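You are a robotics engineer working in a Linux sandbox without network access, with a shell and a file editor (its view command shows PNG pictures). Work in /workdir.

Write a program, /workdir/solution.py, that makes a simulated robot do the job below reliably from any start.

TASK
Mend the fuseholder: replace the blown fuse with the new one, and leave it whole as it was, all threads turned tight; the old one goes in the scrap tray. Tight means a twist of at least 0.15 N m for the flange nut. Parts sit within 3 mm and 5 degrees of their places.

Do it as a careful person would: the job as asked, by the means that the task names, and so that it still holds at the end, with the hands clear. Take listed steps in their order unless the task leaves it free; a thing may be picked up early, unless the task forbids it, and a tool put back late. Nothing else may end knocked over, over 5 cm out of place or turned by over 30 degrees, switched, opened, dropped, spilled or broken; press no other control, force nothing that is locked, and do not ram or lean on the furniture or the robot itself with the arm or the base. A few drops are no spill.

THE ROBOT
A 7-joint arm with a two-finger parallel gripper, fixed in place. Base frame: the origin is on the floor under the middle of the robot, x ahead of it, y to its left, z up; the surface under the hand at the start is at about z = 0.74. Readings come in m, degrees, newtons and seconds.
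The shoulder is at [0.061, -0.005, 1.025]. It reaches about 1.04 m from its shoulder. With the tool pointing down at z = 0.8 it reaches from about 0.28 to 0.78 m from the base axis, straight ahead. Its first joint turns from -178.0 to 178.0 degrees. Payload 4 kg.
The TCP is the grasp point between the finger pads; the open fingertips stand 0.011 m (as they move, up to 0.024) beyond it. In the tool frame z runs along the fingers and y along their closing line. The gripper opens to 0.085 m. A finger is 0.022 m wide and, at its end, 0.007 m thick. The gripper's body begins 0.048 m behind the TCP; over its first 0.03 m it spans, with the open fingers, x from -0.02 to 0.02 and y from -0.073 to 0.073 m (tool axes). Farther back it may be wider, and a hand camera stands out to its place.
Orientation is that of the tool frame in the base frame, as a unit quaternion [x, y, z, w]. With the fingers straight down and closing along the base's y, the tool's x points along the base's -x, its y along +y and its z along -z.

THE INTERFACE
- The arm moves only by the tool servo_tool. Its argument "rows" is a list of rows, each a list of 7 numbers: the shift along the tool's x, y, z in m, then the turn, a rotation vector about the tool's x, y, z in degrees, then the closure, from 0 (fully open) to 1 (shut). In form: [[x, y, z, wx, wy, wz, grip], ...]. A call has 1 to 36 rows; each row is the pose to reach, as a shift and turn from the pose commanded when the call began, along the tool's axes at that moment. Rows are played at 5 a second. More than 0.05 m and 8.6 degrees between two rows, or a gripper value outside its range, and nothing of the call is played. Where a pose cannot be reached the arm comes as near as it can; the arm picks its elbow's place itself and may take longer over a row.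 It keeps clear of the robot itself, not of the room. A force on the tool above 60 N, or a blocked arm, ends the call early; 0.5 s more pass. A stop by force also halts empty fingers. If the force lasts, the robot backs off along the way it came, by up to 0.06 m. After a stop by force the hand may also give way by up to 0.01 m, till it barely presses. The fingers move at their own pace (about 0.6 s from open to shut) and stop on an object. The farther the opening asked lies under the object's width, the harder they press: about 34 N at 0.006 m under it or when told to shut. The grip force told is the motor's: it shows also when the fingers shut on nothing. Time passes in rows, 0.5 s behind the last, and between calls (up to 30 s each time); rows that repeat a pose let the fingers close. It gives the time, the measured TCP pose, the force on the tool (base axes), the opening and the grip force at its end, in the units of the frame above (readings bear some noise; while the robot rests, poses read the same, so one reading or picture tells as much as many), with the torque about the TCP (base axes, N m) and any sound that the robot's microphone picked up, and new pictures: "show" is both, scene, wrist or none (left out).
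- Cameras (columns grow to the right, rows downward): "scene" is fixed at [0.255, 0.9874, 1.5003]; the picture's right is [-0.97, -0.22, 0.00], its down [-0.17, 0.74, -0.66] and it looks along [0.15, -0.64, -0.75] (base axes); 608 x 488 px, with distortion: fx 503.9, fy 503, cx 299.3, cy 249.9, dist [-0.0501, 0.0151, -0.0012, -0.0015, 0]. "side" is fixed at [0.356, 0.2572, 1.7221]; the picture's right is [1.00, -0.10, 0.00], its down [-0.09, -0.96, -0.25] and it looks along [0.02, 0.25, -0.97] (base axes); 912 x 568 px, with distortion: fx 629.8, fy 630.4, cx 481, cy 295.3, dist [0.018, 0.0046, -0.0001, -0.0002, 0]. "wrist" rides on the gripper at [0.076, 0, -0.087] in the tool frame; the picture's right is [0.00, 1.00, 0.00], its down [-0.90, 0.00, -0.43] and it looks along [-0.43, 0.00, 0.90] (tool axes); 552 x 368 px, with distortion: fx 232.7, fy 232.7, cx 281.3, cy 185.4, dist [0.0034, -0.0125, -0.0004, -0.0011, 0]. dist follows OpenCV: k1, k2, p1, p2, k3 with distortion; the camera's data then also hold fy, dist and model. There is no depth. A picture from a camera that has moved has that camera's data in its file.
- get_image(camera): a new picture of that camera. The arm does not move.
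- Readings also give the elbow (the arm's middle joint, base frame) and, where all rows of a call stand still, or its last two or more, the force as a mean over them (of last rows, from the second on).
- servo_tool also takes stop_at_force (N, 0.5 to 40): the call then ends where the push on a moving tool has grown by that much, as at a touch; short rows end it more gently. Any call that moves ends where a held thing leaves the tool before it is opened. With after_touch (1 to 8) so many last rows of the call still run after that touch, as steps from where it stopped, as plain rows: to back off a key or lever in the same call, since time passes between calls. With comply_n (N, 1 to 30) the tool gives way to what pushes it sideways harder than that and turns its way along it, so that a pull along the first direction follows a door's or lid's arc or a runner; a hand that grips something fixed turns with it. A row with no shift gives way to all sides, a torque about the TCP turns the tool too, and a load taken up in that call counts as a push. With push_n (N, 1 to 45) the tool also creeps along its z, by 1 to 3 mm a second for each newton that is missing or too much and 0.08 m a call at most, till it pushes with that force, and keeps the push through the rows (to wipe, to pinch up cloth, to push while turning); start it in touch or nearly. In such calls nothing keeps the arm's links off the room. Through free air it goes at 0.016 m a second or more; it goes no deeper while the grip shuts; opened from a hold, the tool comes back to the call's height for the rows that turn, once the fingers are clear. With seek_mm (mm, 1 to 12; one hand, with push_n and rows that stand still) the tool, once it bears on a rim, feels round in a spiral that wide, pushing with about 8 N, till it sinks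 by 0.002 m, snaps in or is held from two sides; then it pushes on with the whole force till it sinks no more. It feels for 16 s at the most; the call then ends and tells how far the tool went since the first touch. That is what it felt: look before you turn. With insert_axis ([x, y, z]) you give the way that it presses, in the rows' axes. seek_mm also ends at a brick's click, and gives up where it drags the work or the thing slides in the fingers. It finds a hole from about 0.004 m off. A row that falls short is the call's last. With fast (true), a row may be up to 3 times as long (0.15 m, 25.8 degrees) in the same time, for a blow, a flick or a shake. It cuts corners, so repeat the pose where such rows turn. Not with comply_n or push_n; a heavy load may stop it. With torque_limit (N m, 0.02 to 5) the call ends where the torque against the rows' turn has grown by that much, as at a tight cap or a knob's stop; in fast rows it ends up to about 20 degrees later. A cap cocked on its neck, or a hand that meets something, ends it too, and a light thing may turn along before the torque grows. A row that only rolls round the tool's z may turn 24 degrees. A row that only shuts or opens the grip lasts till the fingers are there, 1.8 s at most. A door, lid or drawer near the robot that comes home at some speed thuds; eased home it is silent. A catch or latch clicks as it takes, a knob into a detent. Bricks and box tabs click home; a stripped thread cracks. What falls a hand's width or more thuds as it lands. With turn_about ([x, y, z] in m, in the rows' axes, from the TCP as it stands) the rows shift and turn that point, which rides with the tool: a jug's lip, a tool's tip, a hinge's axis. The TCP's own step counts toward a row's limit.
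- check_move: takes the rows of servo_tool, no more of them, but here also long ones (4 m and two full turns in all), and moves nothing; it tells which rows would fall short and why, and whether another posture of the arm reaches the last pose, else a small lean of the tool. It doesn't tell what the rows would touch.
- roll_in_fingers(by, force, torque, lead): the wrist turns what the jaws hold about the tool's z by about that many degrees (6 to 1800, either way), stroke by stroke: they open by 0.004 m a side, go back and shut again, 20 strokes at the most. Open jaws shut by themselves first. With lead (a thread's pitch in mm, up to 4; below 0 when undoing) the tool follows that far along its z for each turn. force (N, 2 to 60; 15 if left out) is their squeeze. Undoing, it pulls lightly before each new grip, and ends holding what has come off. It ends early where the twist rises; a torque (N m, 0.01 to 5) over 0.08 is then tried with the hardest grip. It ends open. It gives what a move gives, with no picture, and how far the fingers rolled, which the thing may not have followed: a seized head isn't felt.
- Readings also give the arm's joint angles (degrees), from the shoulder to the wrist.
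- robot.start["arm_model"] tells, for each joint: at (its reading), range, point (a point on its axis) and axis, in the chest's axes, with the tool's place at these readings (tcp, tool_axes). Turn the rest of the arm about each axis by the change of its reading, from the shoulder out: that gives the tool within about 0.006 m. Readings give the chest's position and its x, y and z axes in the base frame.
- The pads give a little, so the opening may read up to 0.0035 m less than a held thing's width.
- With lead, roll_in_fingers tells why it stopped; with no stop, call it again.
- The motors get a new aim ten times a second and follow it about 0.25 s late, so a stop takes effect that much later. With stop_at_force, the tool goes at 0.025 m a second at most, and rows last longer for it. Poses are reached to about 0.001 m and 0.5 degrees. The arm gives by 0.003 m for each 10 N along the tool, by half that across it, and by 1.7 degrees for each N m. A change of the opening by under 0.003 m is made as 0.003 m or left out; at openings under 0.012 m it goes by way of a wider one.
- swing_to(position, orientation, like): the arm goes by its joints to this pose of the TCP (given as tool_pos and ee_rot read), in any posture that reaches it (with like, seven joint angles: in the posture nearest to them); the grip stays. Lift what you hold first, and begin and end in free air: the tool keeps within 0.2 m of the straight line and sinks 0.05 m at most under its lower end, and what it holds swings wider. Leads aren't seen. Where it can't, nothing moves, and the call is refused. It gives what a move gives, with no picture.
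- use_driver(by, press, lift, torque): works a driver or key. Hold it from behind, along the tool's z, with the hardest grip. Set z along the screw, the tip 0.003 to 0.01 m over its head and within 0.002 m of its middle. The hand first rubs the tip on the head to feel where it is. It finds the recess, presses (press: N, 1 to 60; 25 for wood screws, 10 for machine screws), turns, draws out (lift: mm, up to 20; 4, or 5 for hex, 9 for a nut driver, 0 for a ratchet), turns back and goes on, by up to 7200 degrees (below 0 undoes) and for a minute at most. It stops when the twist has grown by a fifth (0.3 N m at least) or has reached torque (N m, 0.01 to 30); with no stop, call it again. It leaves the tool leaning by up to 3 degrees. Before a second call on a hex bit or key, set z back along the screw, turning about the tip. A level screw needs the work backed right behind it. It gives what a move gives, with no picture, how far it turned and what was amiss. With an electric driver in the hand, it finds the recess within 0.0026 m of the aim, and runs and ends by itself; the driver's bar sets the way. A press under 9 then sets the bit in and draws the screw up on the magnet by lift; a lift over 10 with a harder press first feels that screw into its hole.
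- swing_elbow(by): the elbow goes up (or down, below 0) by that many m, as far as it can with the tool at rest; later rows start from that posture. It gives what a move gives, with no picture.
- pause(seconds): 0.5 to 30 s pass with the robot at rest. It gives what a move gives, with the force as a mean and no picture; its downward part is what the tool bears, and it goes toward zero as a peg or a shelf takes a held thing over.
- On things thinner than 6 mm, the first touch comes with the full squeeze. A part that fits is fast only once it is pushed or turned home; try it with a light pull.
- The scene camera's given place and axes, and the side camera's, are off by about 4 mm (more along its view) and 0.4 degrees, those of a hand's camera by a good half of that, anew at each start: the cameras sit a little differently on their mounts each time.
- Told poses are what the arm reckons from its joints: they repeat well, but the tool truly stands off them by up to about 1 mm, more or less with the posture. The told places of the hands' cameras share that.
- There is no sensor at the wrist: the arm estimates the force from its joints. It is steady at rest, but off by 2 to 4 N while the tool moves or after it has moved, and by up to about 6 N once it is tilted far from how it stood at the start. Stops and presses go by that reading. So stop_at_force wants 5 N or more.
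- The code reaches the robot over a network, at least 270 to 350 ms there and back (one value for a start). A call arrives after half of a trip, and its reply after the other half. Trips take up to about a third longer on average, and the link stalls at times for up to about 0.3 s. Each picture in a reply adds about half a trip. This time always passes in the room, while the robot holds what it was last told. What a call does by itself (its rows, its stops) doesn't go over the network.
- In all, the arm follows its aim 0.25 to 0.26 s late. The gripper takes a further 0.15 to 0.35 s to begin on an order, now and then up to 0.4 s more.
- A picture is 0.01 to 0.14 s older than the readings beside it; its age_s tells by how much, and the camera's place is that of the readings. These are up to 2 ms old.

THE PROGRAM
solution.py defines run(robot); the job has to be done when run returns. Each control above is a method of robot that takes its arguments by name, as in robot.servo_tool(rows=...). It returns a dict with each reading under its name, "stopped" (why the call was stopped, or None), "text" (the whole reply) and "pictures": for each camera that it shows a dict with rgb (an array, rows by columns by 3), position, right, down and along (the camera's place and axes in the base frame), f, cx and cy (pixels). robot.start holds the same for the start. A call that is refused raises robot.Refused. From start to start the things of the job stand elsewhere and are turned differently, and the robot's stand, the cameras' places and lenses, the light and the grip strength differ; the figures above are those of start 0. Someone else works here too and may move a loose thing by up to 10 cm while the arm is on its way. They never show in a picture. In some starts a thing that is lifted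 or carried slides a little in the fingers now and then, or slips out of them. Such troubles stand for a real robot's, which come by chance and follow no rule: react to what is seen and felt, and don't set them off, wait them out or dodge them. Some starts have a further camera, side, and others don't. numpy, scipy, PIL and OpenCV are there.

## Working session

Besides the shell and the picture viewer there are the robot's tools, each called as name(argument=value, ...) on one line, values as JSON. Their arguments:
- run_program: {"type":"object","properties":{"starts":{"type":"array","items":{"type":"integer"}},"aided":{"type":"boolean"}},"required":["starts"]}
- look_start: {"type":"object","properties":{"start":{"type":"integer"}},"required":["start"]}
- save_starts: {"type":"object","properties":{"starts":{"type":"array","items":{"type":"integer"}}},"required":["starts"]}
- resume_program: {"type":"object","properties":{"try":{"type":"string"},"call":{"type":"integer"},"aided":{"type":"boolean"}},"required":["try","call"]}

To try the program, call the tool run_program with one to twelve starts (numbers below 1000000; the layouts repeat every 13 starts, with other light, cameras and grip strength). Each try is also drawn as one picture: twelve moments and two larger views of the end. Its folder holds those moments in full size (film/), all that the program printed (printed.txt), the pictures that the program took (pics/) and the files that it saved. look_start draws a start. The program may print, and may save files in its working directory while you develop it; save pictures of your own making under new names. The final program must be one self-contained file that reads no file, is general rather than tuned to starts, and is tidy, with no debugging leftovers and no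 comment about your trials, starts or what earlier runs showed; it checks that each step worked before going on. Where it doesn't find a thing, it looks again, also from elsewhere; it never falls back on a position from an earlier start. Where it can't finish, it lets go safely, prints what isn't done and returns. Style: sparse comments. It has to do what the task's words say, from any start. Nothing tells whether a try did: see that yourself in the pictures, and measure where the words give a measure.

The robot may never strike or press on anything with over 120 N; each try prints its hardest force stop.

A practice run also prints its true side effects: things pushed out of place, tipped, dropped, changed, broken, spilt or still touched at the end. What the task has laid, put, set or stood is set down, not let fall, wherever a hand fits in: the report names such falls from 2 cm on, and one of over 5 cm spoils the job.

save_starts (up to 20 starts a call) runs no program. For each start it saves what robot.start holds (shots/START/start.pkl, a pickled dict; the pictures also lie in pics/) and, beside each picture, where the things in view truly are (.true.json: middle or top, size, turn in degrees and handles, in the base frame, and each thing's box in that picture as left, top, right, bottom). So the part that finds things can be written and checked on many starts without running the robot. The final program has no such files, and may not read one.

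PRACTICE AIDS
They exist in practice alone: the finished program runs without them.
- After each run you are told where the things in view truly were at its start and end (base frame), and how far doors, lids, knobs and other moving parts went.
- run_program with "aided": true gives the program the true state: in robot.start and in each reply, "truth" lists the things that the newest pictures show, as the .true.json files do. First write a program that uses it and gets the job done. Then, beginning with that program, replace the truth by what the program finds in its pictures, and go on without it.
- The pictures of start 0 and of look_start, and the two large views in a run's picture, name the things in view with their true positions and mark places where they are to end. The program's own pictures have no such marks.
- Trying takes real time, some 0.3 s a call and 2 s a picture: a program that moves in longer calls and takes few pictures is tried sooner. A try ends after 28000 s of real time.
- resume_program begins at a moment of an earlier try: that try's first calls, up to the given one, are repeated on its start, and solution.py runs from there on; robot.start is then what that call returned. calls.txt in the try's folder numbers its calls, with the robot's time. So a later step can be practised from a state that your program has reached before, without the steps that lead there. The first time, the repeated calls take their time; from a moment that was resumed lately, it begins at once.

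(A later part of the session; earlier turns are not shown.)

View /tmp/m.png

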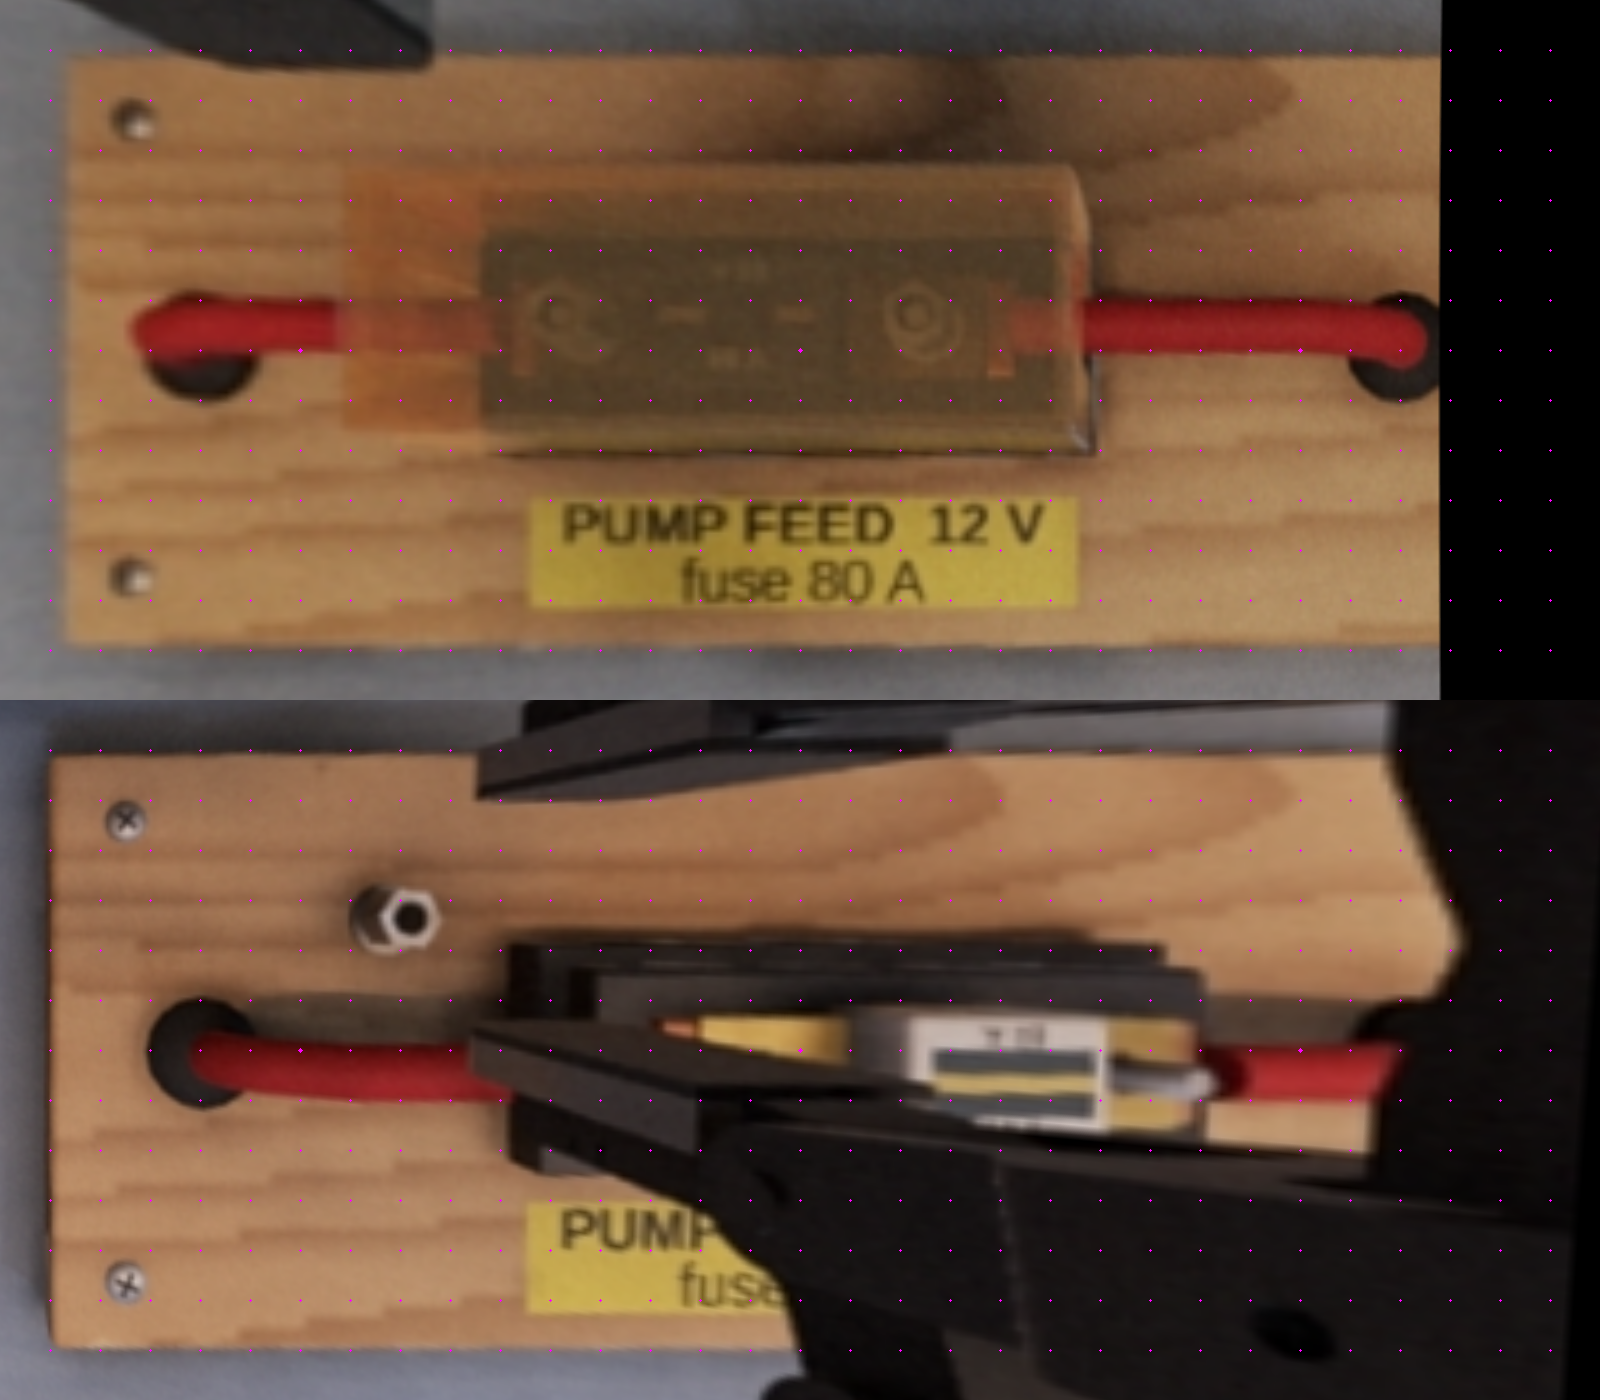

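```bash
cd /workdir && ls && ls dev && wc -l src/*.py && cat src/a_vision.py
```

```text
dev
pics
runs
shots
solution.py
src
start0
base.py
build.py
exp1.py
exp2.py
exp3.py
explore1.py
h.py
lg.sh
lib.py
mont.py
moves.py
nut1.py
rect.py
snaps.py
sol_021.py
src_022
stats.py
t_coarse.py
tail.py
  192 src/a_vision.py
  163 src/b_parts.py
  109 src/c_hand.py
  294 src/d_job.py
  230 src/e_job.py
  988 total
from dataclasses import dataclass, replace

import cv2
import numpy as np
from scipy.optimize import least_squares
from scipy.spatial.transform import Rotation as Rot

MM = 0.001
Z = np.array([0.0, 0.0, 1.0])

# Colour weightings, each higher on a part than beside it; ANY takes every change of colour.
ANY = (0.0, 0.0, 0.0)
WARM = (1.0, 0.0, -1.0)
YELLOW = (-1.0, 2.0, -1.0)
RED = (1.0, -1.0, 0.0)
DARK = (-0.4, -0.3, -0.1)


def heading(deg):
    return np.array([np.cos(np.radians(deg)), np.sin(np.radians(deg)), 0.0])


def azimuth(p):
    return float(np.degrees(np.arctan2(p[1], p[0])))


def wrap(angle, period=360.0):
    return (angle + period / 2) % period - period / 2


def nearest(angle, to, period=360.0):
    return to + wrap(angle - to, period)


def gap_between(p, q):
    return float(np.linalg.norm((p - q)[:2])) / MM


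def box(u, v, length, width, top, bottom, tone, sides='nsew', step=2.0, trim=2.0):
    """Outline points of a block, in mm: u, v, outward normal, top, bottom, colour weighting."""
    rows = []
    for side in sides:
        n = np.array({'n': (0, 1), 's': (0, -1), 'e': (1, 0), 'w': (-1, 0)}[side])
        half = (length if n[1] else width) / 2 - trim
        for t in np.linspace(-half, half, int(2 * half / step) + 1):
            rows.append((u + n[0] * length / 2 + abs(n[1]) * t, v + n[1] * width / 2 + abs(n[0]) * t, *n, top, bottom, *tone))
    return np.array(rows)


def ring(u, v, radius, top, bottom, tone, count=16):
    """Outline points of a disc, or of a hole where the radius is negative."""
    normals = [heading(a)[:2] for a in np.arange(count) * 360 / count]
    return np.array([(u + radius * n[0], v + radius * n[1], *n, top, bottom, *tone) for n in normals])


class Pose:
    """Place of a thing: the middle of its foot, and yaw, pitch and roll in degrees."""

    def __init__(self, p, yaw=0.0, pitch=0.0, roll=0.0):
        self.p, self.yaw, self.pitch, self.roll = np.array(p, float), float(yaw), float(pitch), float(roll)
        self.axes = Rot.from_euler('ZYX', [yaw, pitch, roll], degrees=True).as_matrix()

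    def at(self, u=0.0, v=0.0, w=0.0):
        return self.p + self.axes @ (u, v, w) * MM

    def local(self, p):
        return (p - self.p) @ self.axes / MM

    def vector(self):
        return np.r_[self.p / MM, self.yaw, self.pitch, self.roll]

    def shifted(self, u=0.0, v=0.0, w=0.0, *turn):
        return self @ Pose(np.array([u, v, w]) * MM, *turn)

    def raised(self, by):
        return Pose(self.p + by * MM * Z, self.yaw, self.pitch, self.roll)

    def way_to(self, other, pace, turn):
        a, b = self.vector(), other.vector()
        count = int(max(np.linalg.norm((b - a)[:3]) / pace, np.linalg.norm((b - a)[3:]) / turn)) + 1
        return [Pose(x[:3] * MM, *x[3:]) for x in np.linspace(a, b, count + 1)[1:]]

    def inverse(self):
        return Pose.of(-self.p @ self.axes, self.axes.T, -self.yaw)

    def __matmul__(self, other):
        return Pose.of(self.p + self.axes @ other.p, self.axes @ other.axes, self.yaw + other.yaw)

    @staticmethod
    def of(p, axes, rough_yaw):
        yaw, pitch, roll = Rot.from_matrix(axes).as_euler('ZYX', degrees=True)
        return Pose(p, nearest(yaw, rough_yaw), pitch, roll)


class View:
    def __init__(self, picture, mount=None):
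        self.picture = picture
        self.rgb = picture['rgb'].astype(np.float32)
        self.axes = np.array([picture['right'], picture['down'], picture['along']], float)
        self.eye = np.array(picture['position'], float)
        self.mount = np.zeros(6) if mount is None else mount
        self.clear = np.ones(self.rgb.shape[:2], np.float32)

    def project(self, points, mount=None):
        mount = self.mount if mount is None else mount
        q = (points - self.eye) @ self.axes.T
        q = q + np.cross(np.radians(mount[3:]), q) + mount[:3] * MM
        depth = np.maximum(q[..., 2], 1e-3)
        x, y = np.clip(q[..., 0] / depth, -1.5, 1.5), np.clip(q[..., 1] / depth, -1.2, 1.2)
        cam = self.picture
        k1, k2, p1, p2, k3 = cam.get('dist', np.zeros(5))
        r = x * x + y * y
        gain = 1 + r * (k1 + r * (k2 + r * k3))
        col = cam['f'] * (x * gain + 2 * p1 * x * y + p2 * (r + 2 * x * x)) + cam['cx']
        row = cam.get('fy', cam['f']) * (y * gain + p1 * (r + 2 * y * y) + 2 * p2 * x * y) + cam['cy']
        return np.stack([col, row], -1)

    def sample(self, image, pixels):
        flat = pixels.reshape(len(pixels), -1, 2).astype(np.float32)
        return cv2.remap(image, flat, None, cv2.INTER_LINEAR).reshape(pixels.shape[:-1] + image.shape[2:])

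    def slopes(self, grid, tone):
        """Which way the tone falls over a level grid, as complex numbers; for ANY their angle is doubled."""
        pixels = self.project(grid)
        colours = cv2.GaussianBlur(self.sample(self.rgb, pixels), (0, 0), 1.0)
        down, right = np.gradient(colours, axis=(0, 1)) / (colours.mean(-1, keepdims=True) + 20)
        fall = -(right + 1j * down)
        fall = fall @ tone if any(tone) else np.mean(fall ** 2, -1) / 0.03
        return np.complex64(fall / (np.abs(fall) + 0.03) * self.sample(self.clear, pixels))

    def edges(self, model, pose, reach):
        """Model points, the picture's edge nearest to each, its normal, and how many points were in sight."""
        normal = np.c_[model[:, 2:4], np.zeros(len(model))]
        local = np.c_[model[:, :2], model[:, 4]]
        wall_shows = np.sum((pose.local(self.eye) - local) * normal, 1) > 0
        local[wall_shows, 2] = model[wall_shows, 5]
        at, out, along = (self.project(pose.p + (local + d) @ pose.axes.T * MM) for d in (0, normal, np.cross(Z, normal)))
        along = (along - at) / (np.linalg.norm(along - at, axis=1, keepdims=True) + 1e-9)
        across = along[:, ::-1] * (1, -1)
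        across *= np.sign(np.sum((out - at) * across, 1))[:, None]
        steps = np.arange(-reach - 1.5, reach + 1.6, 0.5)
        grid = (at[:, None, None] + steps[:, None, None] * across[:, None, None]
                + np.array([-1.0, 0.0, 1.0])[:, None] * along[:, None, None])
        in_sight = self.sample(self.clear, grid).min((1, 2)) > 0.99
        colours = self.sample(self.rgb, grid).mean(2)
        change = (colours[:, :-4] - colours[:, 4:]) / (colours.mean((1, 2))[:, None, None] + 20)
        fall = np.where(model[:, 6:].any(1)[:, None], np.einsum('nsc,nc->ns', change, model[:, 6:]), 0.5 * np.linalg.norm(change, axis=2))
        best = 1 + np.argmax(fall[:, 1:-1], 1)
        before, peak, after = (fall[np.arange(len(best)), best + k] for k in (-1, 0, 1))
        shift = steps[best + 2] + 0.25 * (after - before) / np.maximum(2 * peak - before - after, 1e-6)
        good = in_sight & (peak > 0.07) & (peak >= before) & (peak >= after)
        return local[good], (at + shift[:, None] * across)[good], across[good], int(in_sight.sum())


def fit(sights, start, slack, reaches=(8, 4, 2, 2), mount=None):
    """Fits outlines (view, model) to their pictures; slack is the doubt along and about the thing's axes.

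    A given mount is fitted too, in place. Returns the pose and the share of the outline that agrees.
    """
    spread = np.r_[slack, [] if mount is None else [2.5] * 3 + [0.3] * 3]
    x, pose = np.r_[np.zeros(6), [] if mount is None else mount], start

    def misses(x):
        p, axes = start.at(*x[:3]), start.axes @ Rot.from_euler('ZYX', x[3:6], degrees=True).as_matrix()
        return np.concatenate([
            np.sum((view.project(p + local @ axes.T * MM, None if mount is None else x[6:]) - seen) * across, 1)
            for (view, _), (local, seen, across, _) in zip(sights, found)])

    for reach in reaches:
        found = [view.edges(model, pose, reach) for view, model in sights]
        for scale in (reach, reach / 2, reach / 4):
            weight = 1 / np.sqrt(1 + (misses(x) / scale) ** 2)
            x = least_squares(lambda x: np.r_[weight * misses(x), x / spread], x, method='lm', max_nfev=40).x
        pose = start.shifted(*x[:6])
        if mount is not None:
            mount[:] = x[6:]
    return pose, np.sum(np.abs(misses(x)) < 1.0) / max(sum(f[3] for f in found), len(sights[0][1]) / 4)


def hand_shadow(view, hand, opening, load=()):
    """Pixels that the hand itself, and the corners of its load, may cover."""
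    hidden = np.zeros(view.rgb.shape[:2], np.uint8)
    gap, tip = max(opening / 2 - 0.5, 0), 11 * (opening / 85) ** 2 - 26
    blocks = [[(u, v, w) for u in (-20, 20) for v in (-60, 60) for w in (46, 75)], *load]
    for side in (-1, 1):
        for half, outline in ((12, ((gap, tip), (gap + 10, tip), (gap, 35), (gap + 20, 10))),
                              (14, ((gap + 4, tip + 40), (gap + 22, tip + 40), (gap, 55), (70, 50), (70, 70)))):
            blocks.append([(u, side * v, w) for u in (-half, half) for v, w in outline])
    for corners in blocks:
        pixels = view.project(np.array([hand.at(*corner) for corner in corners]))
        cv2.fillConvexPoly(hidden, cv2.convexHull(np.int32(np.round(pixels))), 1)
    return hidden > 0
```

```bash
cd /workdir && cat src/b_parts.py src/c_hand.py
```

```text
def ramp(x, low, high):
    return np.clip((x - low) / (high - low), 0, 1)


def shades(rgb):
    r, g, b = np.moveaxis(np.log(rgb + 8), -1, 0)
    red, warm = ramp(r - g, 0.55, 0.75), ramp(r - b, 0.15, 0.35)
    tan = warm * (1 - red)
    return {'red': red, 'not red': 1 - red, 'tan': tan, 'not tan': 1 - tan,
            'grey': (1 - warm) * ramp(g, 3.2, 3.7), 'yellow': ramp(2 * g - r - b, 0.2, 0.4)}


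def level_grid(centre, radius, extent, cell, possible):
    half = int((radius / MM + extent) / cell) + 1
    ticks = np.arange(-half, half + 1) * cell * MM
    grid = centre + np.dstack([*np.meshgrid(ticks, ticks), np.zeros((len(ticks),) * 2)])
    allowed = np.linalg.norm(grid - centre, axis=-1) <= radius
    if possible:
        allowed[allowed] = possible(grid[allowed])
    return ticks, grid, allowed


def match(views, part, centre, radius, possible=None):
    """Best match of a part's outline on the level of centre, as (score, pose)."""
    outline, cell = part.outline, part.cell / 2
    pad = int(np.hypot(*outline[:, :2].T).max() / cell) + 2
    _, grid, allowed = level_grid(centre, radius, pad * cell, cell, possible)
    best = 0.0, None
    if not allowed.any():
        return best
    looks, which = np.unique(outline[:, [4, 6, 7, 8]], axis=0, return_inverse=True)
    slopes = [sum(view.slopes(grid + height * MM * Z, tone) for view in views) / len(views) for height, *tone in looks]
    for yaw in np.arange(0, part.period, part.notch / 2):
        place, normal = ((outline[:, k] + 1j * outline[:, k + 1]) * np.exp(1j * np.radians(yaw)) for k in (0, 2))
        rows, cols = np.int32(np.round([place.imag / cell, place.real / cell])) + pad
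        kernels = np.zeros((len(looks), 2 * pad + 1, 2 * pad + 1), np.complex64)
        np.add.at(kernels, (which.ravel(), rows, cols), np.where(outline[:, 6:].any(1), normal, normal ** 2) / len(outline))
        score = allowed * sum(cv2.filter2D(half(slope), -1, half(kernel))
                              for slope, kernel in zip(slopes, kernels) for half in (np.real, np.imag))
        if score.max() > best[0]:
            best = float(score.max()), Pose(grid[np.unravel_index(np.argmax(score), score.shape)], yaw)
    return best


def search(view, part, centre, radius, possible=None):
    """Best match of a part's coloured patches on the level of centre, as (score, pose)."""
    extent = max(np.hypot(abs(u) + l / 2, abs(v) + w / 2) for _, u, v, _, l, w, _ in part.patches)
    ticks, grid, allowed = level_grid(centre, radius, extent, part.cell, possible)
    half = len(ticks) // 2
    maps = {'allowed': np.float32(allowed)}
    for height in {patch[3] for patch in part.patches}:
        pixels = view.project(grid + height * MM * Z)
        seen, known = shades(view.sample(view.rgb, pixels)), view.sample(view.clear, pixels)
        for shade, *_ in filter(lambda patch: patch[3] == height, part.patches):
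            maps[shade, height] = seen[shade] * known + (0.8 if shade.startswith('not') else 0.4) * (1 - known)
    best = 0.0, None
    for yaw in np.arange(0, part.period, part.notch):
        turn = cv2.getRotationMatrix2D((half, half), float(yaw), 1)
        turned = {key: cv2.warpAffine(image, turn, grid.shape[:2]) for key, image in maps.items()}
        score = turned['allowed']
        for shade, u, v, height, length, width, weight in part.patches:
            share = cv2.blur(turned[shade, height], [2 * int(size / part.cell / 2) + 1 for size in (length, width)])
            score *= np.roll(np.maximum(share, 0) ** weight, (-round(v / part.cell), -round(u / part.cell)), (0, 1))
        if score.max() > best[0]:
            rows, cols = np.nonzero(score >= 0.99 * score.max())
            pick = np.argsort(rows + cols)[len(rows) // 2]
            place = centre + ticks[cols[pick]] * heading(yaw) + ticks[rows[pick]] * heading(yaw + 90)
            best = float(score.max()), Pose(place, yaw)
    return best


def surround(shade, height, length, width, band=8):
    return ([(shade, 0, s * (width + band) / 2, height, length, band, 1) for s in SIDES]
            + [(shade, s * (length + band) / 2, 0, height, band, width, 0.5) for s in SIDES])


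@dataclass(eq=False)
class Part:
    """A thing's shape, in mm from the middle of its foot, and how it is handled."""
    name: str
    size: tuple
    outline: np.ndarray = None
    patches: list = ()      # shade, u, v, height, length, width, weight
    blocks: list = ()       # u, v, length, width, top
    cell: float = 3.0
    notch: float = 6.0
    period: float = 180.0
    grip: float = 0.0       # height of the TCP that takes it
    ahead: float = 0.0      # its offset along the pads
    seat: tuple = ()        # its pose on the holder
    lift: float = 0.0       # rise that clears the holder
    fallen: tuple = ()      # its shapes when knocked over, each to be turned toward -v

    @property
    def width(self):
        return self.size[1]

    @property
    def round(self):
        return self.period == 1


SIDES = (-1, 1)
STUD = 31.0

# Heights over the board's top.
TABLE_TOP, TRAY_FLOOR, NUT_START, NUT_TOP, COVER_TOP = -15.0, -11.0, 29.4, 34.0, 46.0

BOARD = Part(
    'board', (299, 119, 0), cell=5, notch=4, period=360,
    outline=np.vstack([box(0, 0, 298.5, 119, 0, -14, WARM, step=5), box(0, -41, 110.2, 22.4, 0, 0, YELLOW, step=3)]),
    patches=[('tan', 0, s * 42, 0, 285, 24, 1) for s in SIDES] + [('yellow', 0, -41, 0, 100, 14, 0.5)]
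    + surround('not tan', 0, 320, 140),
    blocks=[(0, 0, 299, 119, 0), (0, 0, 117, 43, NUT_TOP), (0, 0, 250, 11, 28)]
    + [(s * 120, 0, 20, 20, 3) for s in SIDES] + [(s * 137, t * 47, 8, 8, 2.5) for s in SIDES for t in SIDES])
BASE = np.vstack([box(0, 0, 116.6, 42.6, 11, 0, DARK, 'ns', step=3)] + [box(0, s * 14, 116.6, 14, 11, 0, DARK, 'ew') for s in SIDES])
TRAY = Part(
    'scrap tray', (130, 85, 22), cell=4, outline=box(0, 0, 130, 85, 22, 8, RED, step=4, trim=12),
    patches=[('red', 0, 0, 15, 120, 75, 1)] + surround('not red', 15, 142, 97),
    blocks=[(0, 0, 130, 85, 4)] + [(s * 62.5, 0, 5, 85, 22) for s in SIDES] + [(0, s * 40, 130, 5, 22) for s in SIDES])
DRIVER = Part(
    'nut driver', (85, 85, 126), cell=4, period=1,
    patches=[('yellow', 0, 0, h, 14, 14, 1) for h in (80, 100, 118)] + [('tan', 0, 0, 20, 40, 40, 1)])

COVER = Part(
    'cover', (117, 43.3, 36), grip=32, seat=(0, 0, 10), lift=33,
    outline=np.vstack([box(0, 0, 116.5, 42.6, 36, 36, WARM, 'ns', step=3), box(0, 0, 116.5, 42.6, 36, 36, WARM, 'ew', step=1.5)]),
    patches=[('tan', 0, 0, 36, 110, 36, 2)] + surround('not tan', 36, 125, 50))


def fuse_outline(blade):
    return np.vstack([box(0, 0, 81.8, 18.6, blade, blade - 1.5, ANY, 'ew', step=1.5), box(0, 0, 29.6, 21.6, 14, 14, ANY)]
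                     + [box(s * 28, 0, 26, 18.6, blade, blade - 1.5, ANY, 'ns') for s in SIDES]
                     + [ring(s * STUD, 0, -3.6, blade, blade - 1.5, ANY) for s in SIDES])


FUSE_ON_SIDE = Part(
    'fuse', (82, 14, 22), cell=2, notch=8, period=360, grip=36,
    outline=np.vstack([box(0, 0, 29.6, 13.6, 22, 22, ANY)] + [box(s * 28, -3.75, 26, 1.5, 20.3, 20.3, ANY, 'ns') for s in SIDES]))
FUSE_ON_BACK = Part('fuse', (82, 22.1, 14), fuse_outline(11.5), cell=2, notch=8, grip=31)
OLD_FUSE = Part(
    'blown fuse', (82, 22.1, 14), fuse_outline(4), cell=2, notch=8, grip=29, seat=(0, 0, 19), lift=22,
    fallen=(FUSE_ON_SIDE, FUSE_ON_BACK))
NEW_FUSE = replace(
    OLD_FUSE, name='new fuse', grip=27,
    outline=np.vstack([OLD_FUSE.outline, box(0, 0, 25.8, 10.6, 14, 14, DARK, 'ns')]),
    patches=[('tan', s * 30, 0, 4, 16, 12, 1) for s in SIDES] + [('grey', 0, 0, 8, 26, 22, 0.3)]
    + [('not tan', s * 36, t * 18, 4, 28, 8, 1) for s in SIDES for t in SIDES]
    + [('not tan', s * 50, 0, 4, 8, 26, 1) for s in SIDES])

HOLE = ring(0, 0, 2.8, 10.5, 10.5, DARK, 30)
NUT_ON_SIDE = Part(
    'nut', (14, 11, 14), cell=1.2, notch=20, period=360, grip=30.5,
    outline=np.vstack([box(0, 1, 10.8, 9, 6.3, 6.3, ANY, 'ew', 1, 1), box(0, 1, 8, 10.5, 10.5, 0.5, ANY, 'n', 1, 1),
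                       box(0, -3.2, 9, 1.5, 13.5, 0.5, ANY, 's', 1, 1), box(0, -3.2, 9, 1.5, 13.5, 13.5, ANY, 'n', 1, 1)]))
NUT_ON_BACK = Part('nut', (14, 14, 10.5), np.vstack([HOLE, ring(0, 0, 7, 10.5, 9, ANY, 24)]), cell=1.2, period=1, grip=29)
NUT = Part(
    'nut', (14, 10, 10.5), np.vstack([HOLE, ring(0, 0, 5.3, 10.5, 10.5, ANY, 12), ring(0, 0, 7, 1.5, 0, ANY, 12)]),
    cell=1.2, period=1, grip=29, lift=14, fallen=(NUT_ON_SIDE, NUT_ON_BACK))

# A nut is held near the pads' inner end, so that the fingers swing clear of the fuse's body.
LEFT_NUT = replace(NUT, name='left nut', ahead=5, seat=(-STUD, 0, NUT_START, 30))
RIGHT_NUT = replace(NUT, name='right nut', ahead=-5, seat=(STUD, 0, NUT_START, 30))
MIRROR = np.array([-1.0, 1.0, -1.0])
SPAN = 85.0
TIP = 24.2
REACH = 0.724
NUT_GAP = 16.0


class Trouble(Exception):
    """A step did not work."""


class Dropped(Trouble):
    """The held thing left the fingers."""


class Hand:
    """The gripper. Its poses have u away from the camera, v along the closing line and w up the fingers."""

    def __init__(self, robot):
        self.robot, self.mount = robot, np.zeros(6)
        self.held = self.hold = None
        self.snapped = False
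        self.read(robot.start)
        self.aim, self.gap = self.pose, min(self.opening, SPAN)
        self.eye = self.pose.local(robot.start['pictures']['wrist']['position'])
        joints, tcp = np.array(robot.start['arm_model']['point']), robot.start['arm_model']['tcp']
        self.shoulder = robot.start['chest position'] + joints[1] @ np.array(robot.start['chest axes'])
        self.wrist = np.linalg.norm(joints[5] - tcp) / MM

    def read(self, reply):
        self.reply, self.opening = reply, reply['opening'] / MM
        self.snapped |= 'snap' in reply['text']
        p = np.array(reply['tool_pos'])
        self.pose = Pose.of(p, Rot.from_quat(reply['ee_rot']).as_matrix() * MIRROR, azimuth(p) - 180 + reply['joint angles'][6])

    def reachable(self, pose):
        """The pose, leaning outward as far as the arm's reach demands."""
        axis = heading(azimuth(pose.p - self.shoulder) - 90)
        for lean in np.arange(0, 25, 0.25):
            leant = Pose.of(pose.p, Rot.from_rotvec(lean * axis, degrees=True).as_matrix() @ pose.axes, pose.yaw)
            if np.linalg.norm(leant.at(w=self.wrist) - self.shoulder) <= REACH:
                break
        return leant

    def play(self, steps, pivot=None, **options):
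        """Plays (pose, opening) steps and tells whether they ran to their end."""
        anchor, back, rows = np.zeros(3) if pivot is None else pivot, self.aim.inverse(), []
        for pose, gap in steps:
            step = back @ pose
            turn = Rot.from_matrix(step.axes).as_rotvec(degrees=True)
            rows.append(np.r_[(step.at(*anchor) - anchor * MM) * MIRROR, turn * MIRROR, 1 - gap / SPAN].round(7).tolist())
        if pivot is not None:
            options['turn_about'] = (pivot * MM * MIRROR).tolist()
        try:
            self.read(self.robot.servo_tool(rows=rows, **options))
        except self.robot.Refused as refusal:
            raise Trouble(f'a move was refused ({refusal})')
        whole = not self.reply['stopped'] and 'out of reach' not in self.reply['text']
        self.aim, self.gap = steps[-1][0] if whole else self.pose, steps[-1][1]
        if self.held and self.opening < self.held.width - 4:
            name, self.held = self.held.name, None
            raise Dropped(f'the {name} slipped out')
        return whole

    def follow(self, poses, pace=30.0, **options):
        steps, last = [], self.aim
        for pose in map(self.reachable, poses):
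            steps += [(between, self.gap) for between in last.way_to(pose, pace, 8)]
            last = pose
        return all(self.play(steps[i:i + 20], **options) for i in range(0, len(steps), 20))

    def move(self, *poses, pace=30.0):
        if not self.follow(poses, pace):
            raise Trouble(f'a move ended early ({self.reply["stopped"] or "out of reach"})')

    def rise(self, by, pace=10.0):
        self.move(self.aim.raised(by), pace=pace)

    def feel(self, pose, force=6.0, pace=3.0):
        """Moves gently and tells whether something was touched on the way."""
        return not self.follow([pose], pace, stop_at_force=force)

    def jaws(self, gap):
        self.play([(self.aim, gap)])

    def twist(self, pivot, steps):
        """Plays (turn, rise, opening) steps about a line along the fingers, pivot mm ahead of them."""
        poses = [(self.aim.shifted(pivot, 0, rise, turn).shifted(-pivot), gap) for turn, rise, gap in steps]
        if not self.play(poses, np.array([pivot, 0.0, 0.0])):
            raise Trouble(f'a turn ended early ({self.reply["stopped"] or "out of reach"})')

    def look(self):
        self.play([(self.aim, self.gap)], show='wrist')
        self.aim = self.pose
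        view = View(dict(self.reply['pictures']['wrist'], position=self.pose.at(*self.eye)), self.mount)
        load = [[self.hold.at(*(np.add(self.held.size, 6) * (u, v, w))) / MM for u in (-0.5, 0.5) for v in (-0.5, 0.5) for w in (0, 1)]] if self.held else []
        view.clear[hand_shadow(view, self.pose, self.opening, load)] = 0
        return view

    def thing(self):
        return self.pose @ self.hold

    def placing(self, pose):
        """The hand's pose that brings the held thing to the given one."""
        return pose @ self.hold.inverse()

    def let_go(self, gap):
        self.held = None
        self.jaws(gap)
```

```bash
cd /workdir && cat src/d_job.py
```

```text
TABLE = 0.74
FOUND = 0.4
HOVER = 45.0
LEVELS = (TABLE_TOP, TRAY_FLOOR, 0.0, TABLE_TOP + COVER.size[2])
NUDGES = [(0, 0), (0, 0), (1.2, 0), (-1.2, 0), (0, 1.2), (0, -1.2), (2.4, 0), (-2.4, 0)]
LEAN = 50.0


class Bench:
    """Finding, taking and placing the things round the holder."""

    def __init__(self, robot):
        self.robot, self.hand = robot, Hand(robot)
        self.holder = self.carried = None
        self.places = {}

    def gaps(self, points, part):
        """The tops of all other things' blocks, and how far the points lie outside each, in mm."""
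        tops, gaps = [], []
        for other, pose in self.places.items():
            if pose and other is not part:
                local = pose.local(points)[:, :2]
                for u, v, length, width, top in other.blocks or [(0, 0, *other.size)]:
                    out = np.abs(local - (u, v)) - (length / 2, width / 2)
                    gaps.append(np.linalg.norm(np.maximum(out, 0), axis=1) + np.minimum(out.max(1), 0))
                    tops.append([self.holder.local(pose.p)[2] + top])
        return np.array(tops), np.array(gaps)

    def ground(self, points, part):
        tops, gaps = self.gaps(points, part)
        return np.where(gaps < 0, tops, TABLE_TOP).max(0)

    def clearance(self, points, part):
        """Least level distance from the points to anything that reaches up to them."""
        tops, gaps = self.gaps(np.array(points), part)
        return np.where(tops > self.holder.local(np.array(points))[:, 2] - 1, gaps, np.inf).min()

    def possible(self, part):
        """A test for places where the part can lie; the leaflet at the back is out, as its drawings look like parts."""
        def test(points):
            local = self.holder.local(points)
            return (np.abs(self.ground(points, part) - local[:, 2]) < 0.5) & (local[:, 1] < 160)
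        return test

    def floor(self, p):
        """Lowest height at which the TCP passes over p."""
        hand, driver = self.hand, self.places.get(DRIVER)
        u, v, _ = np.abs(self.holder.local(p))
        if driver and gap_between(p, driver.p) < 100:
            clear = 125
        elif not hand.held:
            clear = 60
        else:
            clear = 46 if np.hypot(max(u - 130, 0), max(v - 25, 0)) < 75 else 28
        return self.holder.p[2] + clear * MM + (-hand.hold.p[2] if hand.held else TIP * MM)

    def aloft(self, pose):
        return pose.raised(max(self.floor(pose.p) - pose.p[2], 0) / MM)

    def travel(self, goal):
        """Goes up, across and down to goal."""
        start, way = self.hand.aim, []
        if gap_between(start.p, goal.p) > 6 or abs(goal.yaw - start.yaw) > 6:
            way = map(self.aloft, [start, *start.way_to(goal, 25, 7)])
        self.hand.move(*way, goal)

    def lower(self, pose, pace=3.0):
        """Goes down to pose and tells whether something stopped the hand; a stop that doesn't repeat is no touch."""
        for _ in range(4):
            before = self.hand.pose.p[2]
            if not self.hand.feel(pose, pace=pace):
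                return False
            if before - self.hand.pose.p[2] < 0.7 * MM:
                break
        return True

    def touch(self, top):
        """Brings the shut fingertips down on something whose top is about there."""
        self.hand.jaws(0)
        self.travel(top.raised(TIP + 8))
        if not self.lower(top.raised(TIP - 10), pace=2):
            raise Trouble('nothing was there to touch')

    def room(self, pose):
        """How far the gripper's body and camera stay from the nut driver, in mm, up to what is plenty."""
        driver = self.places.get(DRIVER)
        bulges = ((-76, 0, 35), (0, -55, 25), (0, 0, 40), (0, 55, 25)) if driver else ()
        return min([gap_between(pose.at(u, v), driver.p) - radius - 17 for u, v, radius in bulges] + [35])

    def facing(self, pose, period=180):
        """The same pose, turned by whole periods to suit the wrist's range, the driver and a view from the side."""
        bearing = azimuth(pose.p)
        yaws = [yaw for yaw in pose.yaw + period * np.arange(-720 // period, 720 // period) if -338 < yaw - bearing < -22]
        return max((Pose(pose.p, yaw) for yaw in yaws), key=lambda p: self.room(p) - abs(p.yaw - bearing + 90) / 30)

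    def fixed_views(self):
        names = [name for name in self.robot.start['pictures'] if name != 'wrist']
        return [View(self.robot.get_image(camera=name)['pictures'][name]) for name in names]

    def sight(self, part, views):
        """Where on the table these views show the part's colours best, if at all."""
        hits = [search(view, part, self.holder.at(0, -80, TABLE_TOP), 0.5, self.possible(part)) for view in views]
        score, pose = max(hits, key=lambda hit: hit[0])
        return pose if score >= FOUND else None

    def spot(self, views, part, near, radius):
        """The shape in which the part lies and its pose, from near views, or (None, None)."""
        hits = [(*match(views, shape, self.holder.at(near[0], near[1], level), radius, self.possible(part)), shape)
                for shape in (part, *part.fallen) for level in LEVELS]
        score, rough, shape = max(hits, key=lambda hit: hit[0])
        if score < 0.3:
            return None, None
        slack = (5, 5, 0.2, 0.01 if shape.round else 6, 0.05, 0.05)
        pose, share = fit([(view, shape.outline) for view in views], rough, slack, (3, 2, 2))
        return (shape, Pose([*pose.p[:2], rough.p[2]], pose.yaw)) if share > 0.5 else (None, None)

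    def seek(self, part):
        """Looks for a part from three sides, round its last place first and then elsewhere."""
        last = [self.holder.local(self.places[part].p)[:2]] if self.places[part] else []
        for u, v in last + [(-130, -130), (130, -130)]:
            views = []
            for turn in (-180, -90, 0):
                self.travel(self.aloft(self.holder.shifted(u, min(v, 0), 0, turn)))
                views.append(self.hand.look())
            shape, pose = self.spot(views, part, (u, v), 0.15)
            if shape is None and part.patches:
                shape, pose = part, self.sight(part, views) or self.sight(part, self.fixed_views())
            if pose:
                return shape, pose
        raise Trouble(f'the {part.name} is not in sight')

    def locate(self, part, height):
        """Looks from close above until the part is found at rest under the hand; gives its shape and pose."""
        period = 60 if part.round else 180
        self.places[part] = self.places[part] or self.seek(part)[1]
        for _ in range(6):
            guess = self.facing(self.places[part], period)
            self.travel(guess.shifted(-part.ahead, 0, height))
            shape, seen = self.spot([self.hand.look()], part, self.holder.local(guess.p), 0.03)
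            if shape is part:
                settled = gap_between(seen.p, guess.p) < 5 and (part.round or abs(wrap(seen.yaw - guess.yaw, 180)) < 6)
            else:
                shape, seen = self.seek(part)
                settled = gap_between(seen.p, guess.p) < 10
            self.places[part] = Pose(seen.p, guess.yaw) if shape.round else seen
            if settled:
                return shape, self.places[part]
        raise Trouble(f'the {part.name} could not be located')

    def hemmed_in(self, part, shape, pose):
        """Whether the open fingers would meet anything beside the part."""
        reach = shape.width / 2 + 6
        tips = [pose.shifted(0, 0, shape.grip - TIP, turn).at(u - shape.ahead, side * (reach + v))
                for turn in ((0, 24, 48) if shape.round else (0,)) for u in (-11, 0, 11) for side in SIDES for v in (0, 9)]
        return self.clearance(tips, part) < 1.5

    def drag(self, part, shape, pose):
        """Slides a part into the open with the fingertips on its top."""
        level = self.holder.local(pose.p)[2]

        def merit(bearing):
            way = pose.p + 3 * MM * Z + np.outer((12, 25, 35), heading(bearing)) * MM
            return min(self.clearance(way[1:2], part), 60) - 100 * np.any(np.abs(self.ground(way, part) - level) > 1)

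        away = max(range(0, 360, 20), key=merit)
        self.touch(self.facing(Pose(pose.p + 3 * MM * heading(away), away + 90)).raised(shape.size[2]))
        start = self.hand.pose.raised(-2.5)
        self.hand.move(start, Pose(start.p + 25 * MM * heading(away), start.yaw), pace=4)
        self.hand.rise(20)
        self.places[part] = Pose(pose.p + 21 * MM * heading(away), pose.yaw)

    def grasp(self, shape, pose):
        """Takes the thing that lies under the open hand."""
        hand = self.hand
        grip = pose.shifted(-shape.ahead, 0, shape.grip)
        self.travel(grip.raised(HOVER))
        if self.lower(grip, pace=5):
            raise Trouble(f'the fingers met something beside the {shape.name}')
        hand.jaws(0)
        for _ in range(4):
            if shape.round and 0.6 < hand.opening - shape.width < 2:
                hand.twist(shape.ahead, [(0, 0, NUT_GAP), (12, 0, NUT_GAP), (12, 0, NUT_GAP), (12, 0, 0)])
        hold = hand.pose.inverse() @ pose
        if not -1.5 < hand.opening - shape.width < (0.6 if shape.round else 1.8) or abs(hold.p[1]) > 5 * MM:
            raise Trouble(f'the {shape.name} was not gripped squarely')
        hand.held, hand.hold = shape, Pose(hold.p * (1, 0, 1), 0, hold.pitch)

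    def turn_over(self, part, side):
        """Leans the held part past its balance, toward the robot, and eases it down on its next face."""
        hand, width = self.hand, self.hand.held.width
        spot = self.parking(part, lean=110).shifted(0, 0, 0, 90 * side - 90)
        leant = hand.placing(spot.shifted(0, 0, width / 2 * np.sin(np.radians(LEAN)), 0, 0, side * LEAN))
        self.travel(hand.placing(spot).raised(HOVER))
        hand.move(leant.raised(HOVER), leant.raised(14))
        self.lower(leant.raised(-6))
        hand.rise(2.5)
        hand.let_go(width + 8)
        self.places[part] = spot.shifted(0, -side * 8)
        hand.move(hand.aim.shifted(w=30), pace=5)
        hand.move(hand.aim.raised(25), spot.raised(part.grip + HOVER))

    def seat(self, part):
        return self.holder.shifted(*part.seat)

    def fetch(self, part):
        """Takes a part straight up off the holder, or from wherever and however it lies."""
        hand, self.carried = self.hand, part
        if part not in self.places:
            hand.jaws(part.width + (6 if part.round else 16))
            self.places[part] = self.seat(part)
            self.grasp(part, self.seat(part))
            return hand.rise(part.lift, pace=4)
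        for _ in range(8):
            hand.jaws(part.width + 12)
            shape, lie = self.locate(part, part.grip + HOVER)
            pose = self.facing(lie, 60 if shape.round else 180)
            if self.hemmed_in(part, shape, pose):
                self.drag(part, shape, pose)
                continue
            if shape is not part:
                hand.jaws(shape.width + 12)
            self.grasp(shape, pose)
            hand.rise(15, pace=5)
            if shape is part:
                return self.check_hold()
            self.turn_over(part, 1 if abs(wrap(pose.yaw - lie.yaw)) < 90 else -1)
        raise Trouble(f'the {part.name} could not be taken')

    def check_hold(self):
        """Looks whether the held part has slid in the fingers."""
        hand, part = self.hand, self.hand.held
        if part.round:
            return
        view = hand.look()
        view.clear[:] = 1
        believed = hand.thing()
        seen, share = fit([(view, part.outline)], believed, (3, 0.2, 3, 0.2, 4, 0.2), (6, 4, 2, 2))
        slide = (believed.inverse() @ seen).vector()
        if share > 0.45 and (abs(slide[0]) > 1.2 or abs(slide[2]) > 2 or abs(slide[4]) > 2.5):
            hand.hold = hand.pose.inverse() @ seen

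    def parking(self, part, lean=0):
        """A place on the table with room all round the part, and for a hand that leans toward the robot."""
        length, width, _ = part.size

        def merit(spot):
            edge = [spot.at(u * length / 2, v) for u in (-1, -0.5, 0, 0.5, 1) for v in np.linspace(width / 2, -width / 2 - lean, 5)]
            return min(self.clearance(edge, part), 60 if part.round or lean else 40) - gap_between(spot.p, self.seat(part).p) / 10

        return max((self.holder.shifted(u, v, TABLE_TOP) for u in range(-180, 181, 20) for v in range(-120, -221, -20)), key=merit)

    def set_down(self, pose):
        """Lowers the held part until it rests at pose, and lets go of it."""
        hand, shape = self.hand, self.hand.held
        self.travel(hand.placing(pose).raised(14))
        if not self.lower(hand.placing(pose).raised(-8)) or hand.thing().p[2] - pose.p[2] > 9 * MM:
            raise Trouble(f'the {shape.name} found no rest')
        hand.let_go(shape.width + 13)
        self.places[self.carried] = pose
        hand.rise(HOVER)

    def insert(self, part, slack):
        """Takes a part and lowers it on to its seat; slack tells seated from caught."""
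        hand, seat = self.hand, self.seat(part)
        self.fetch(part)
        self.travel(hand.placing(seat).raised(part.lift))
        for nudge in NUDGES:
            self.check_hold()
            target = hand.placing(seat.shifted(*nudge))
            hand.move(target.raised(part.lift - 2))
            if self.lower(target.raised(-8), pace=2) and hand.thing().p[2] - seat.p[2] < slack * MM:
                return
            hand.rise(part.lift - (hand.thing().p[2] - seat.p[2]) / MM)
        raise Trouble(f'the {part.name} did not go on')

    def leave(self, part, gap):
        """Lets go of a part that sits on the holder."""
        self.hand.let_go(gap)
        del self.places[part]

    def recover(self, trouble):
        """Brings the hand up and empty after a trouble."""
        hand, part = self.hand, self.carried
        if isinstance(trouble, Dropped):
            under = hand.thing()
            u, v, _ = self.holder.local(under.p)
            self.places[part] = Pose(self.holder.at(u, v, self.ground(under.p[None], part)[0]), under.yaw)
            if gap_between(under.p, self.seat(part).p) < 4:
                del self.places[part]
        elif hand.held:
            hand.rise(part.lift)
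            return self.set_down(self.parking(part))
        hand.jaws(min(max(hand.gap, hand.opening + 6), SPAN))
        hand.rise(30)
```

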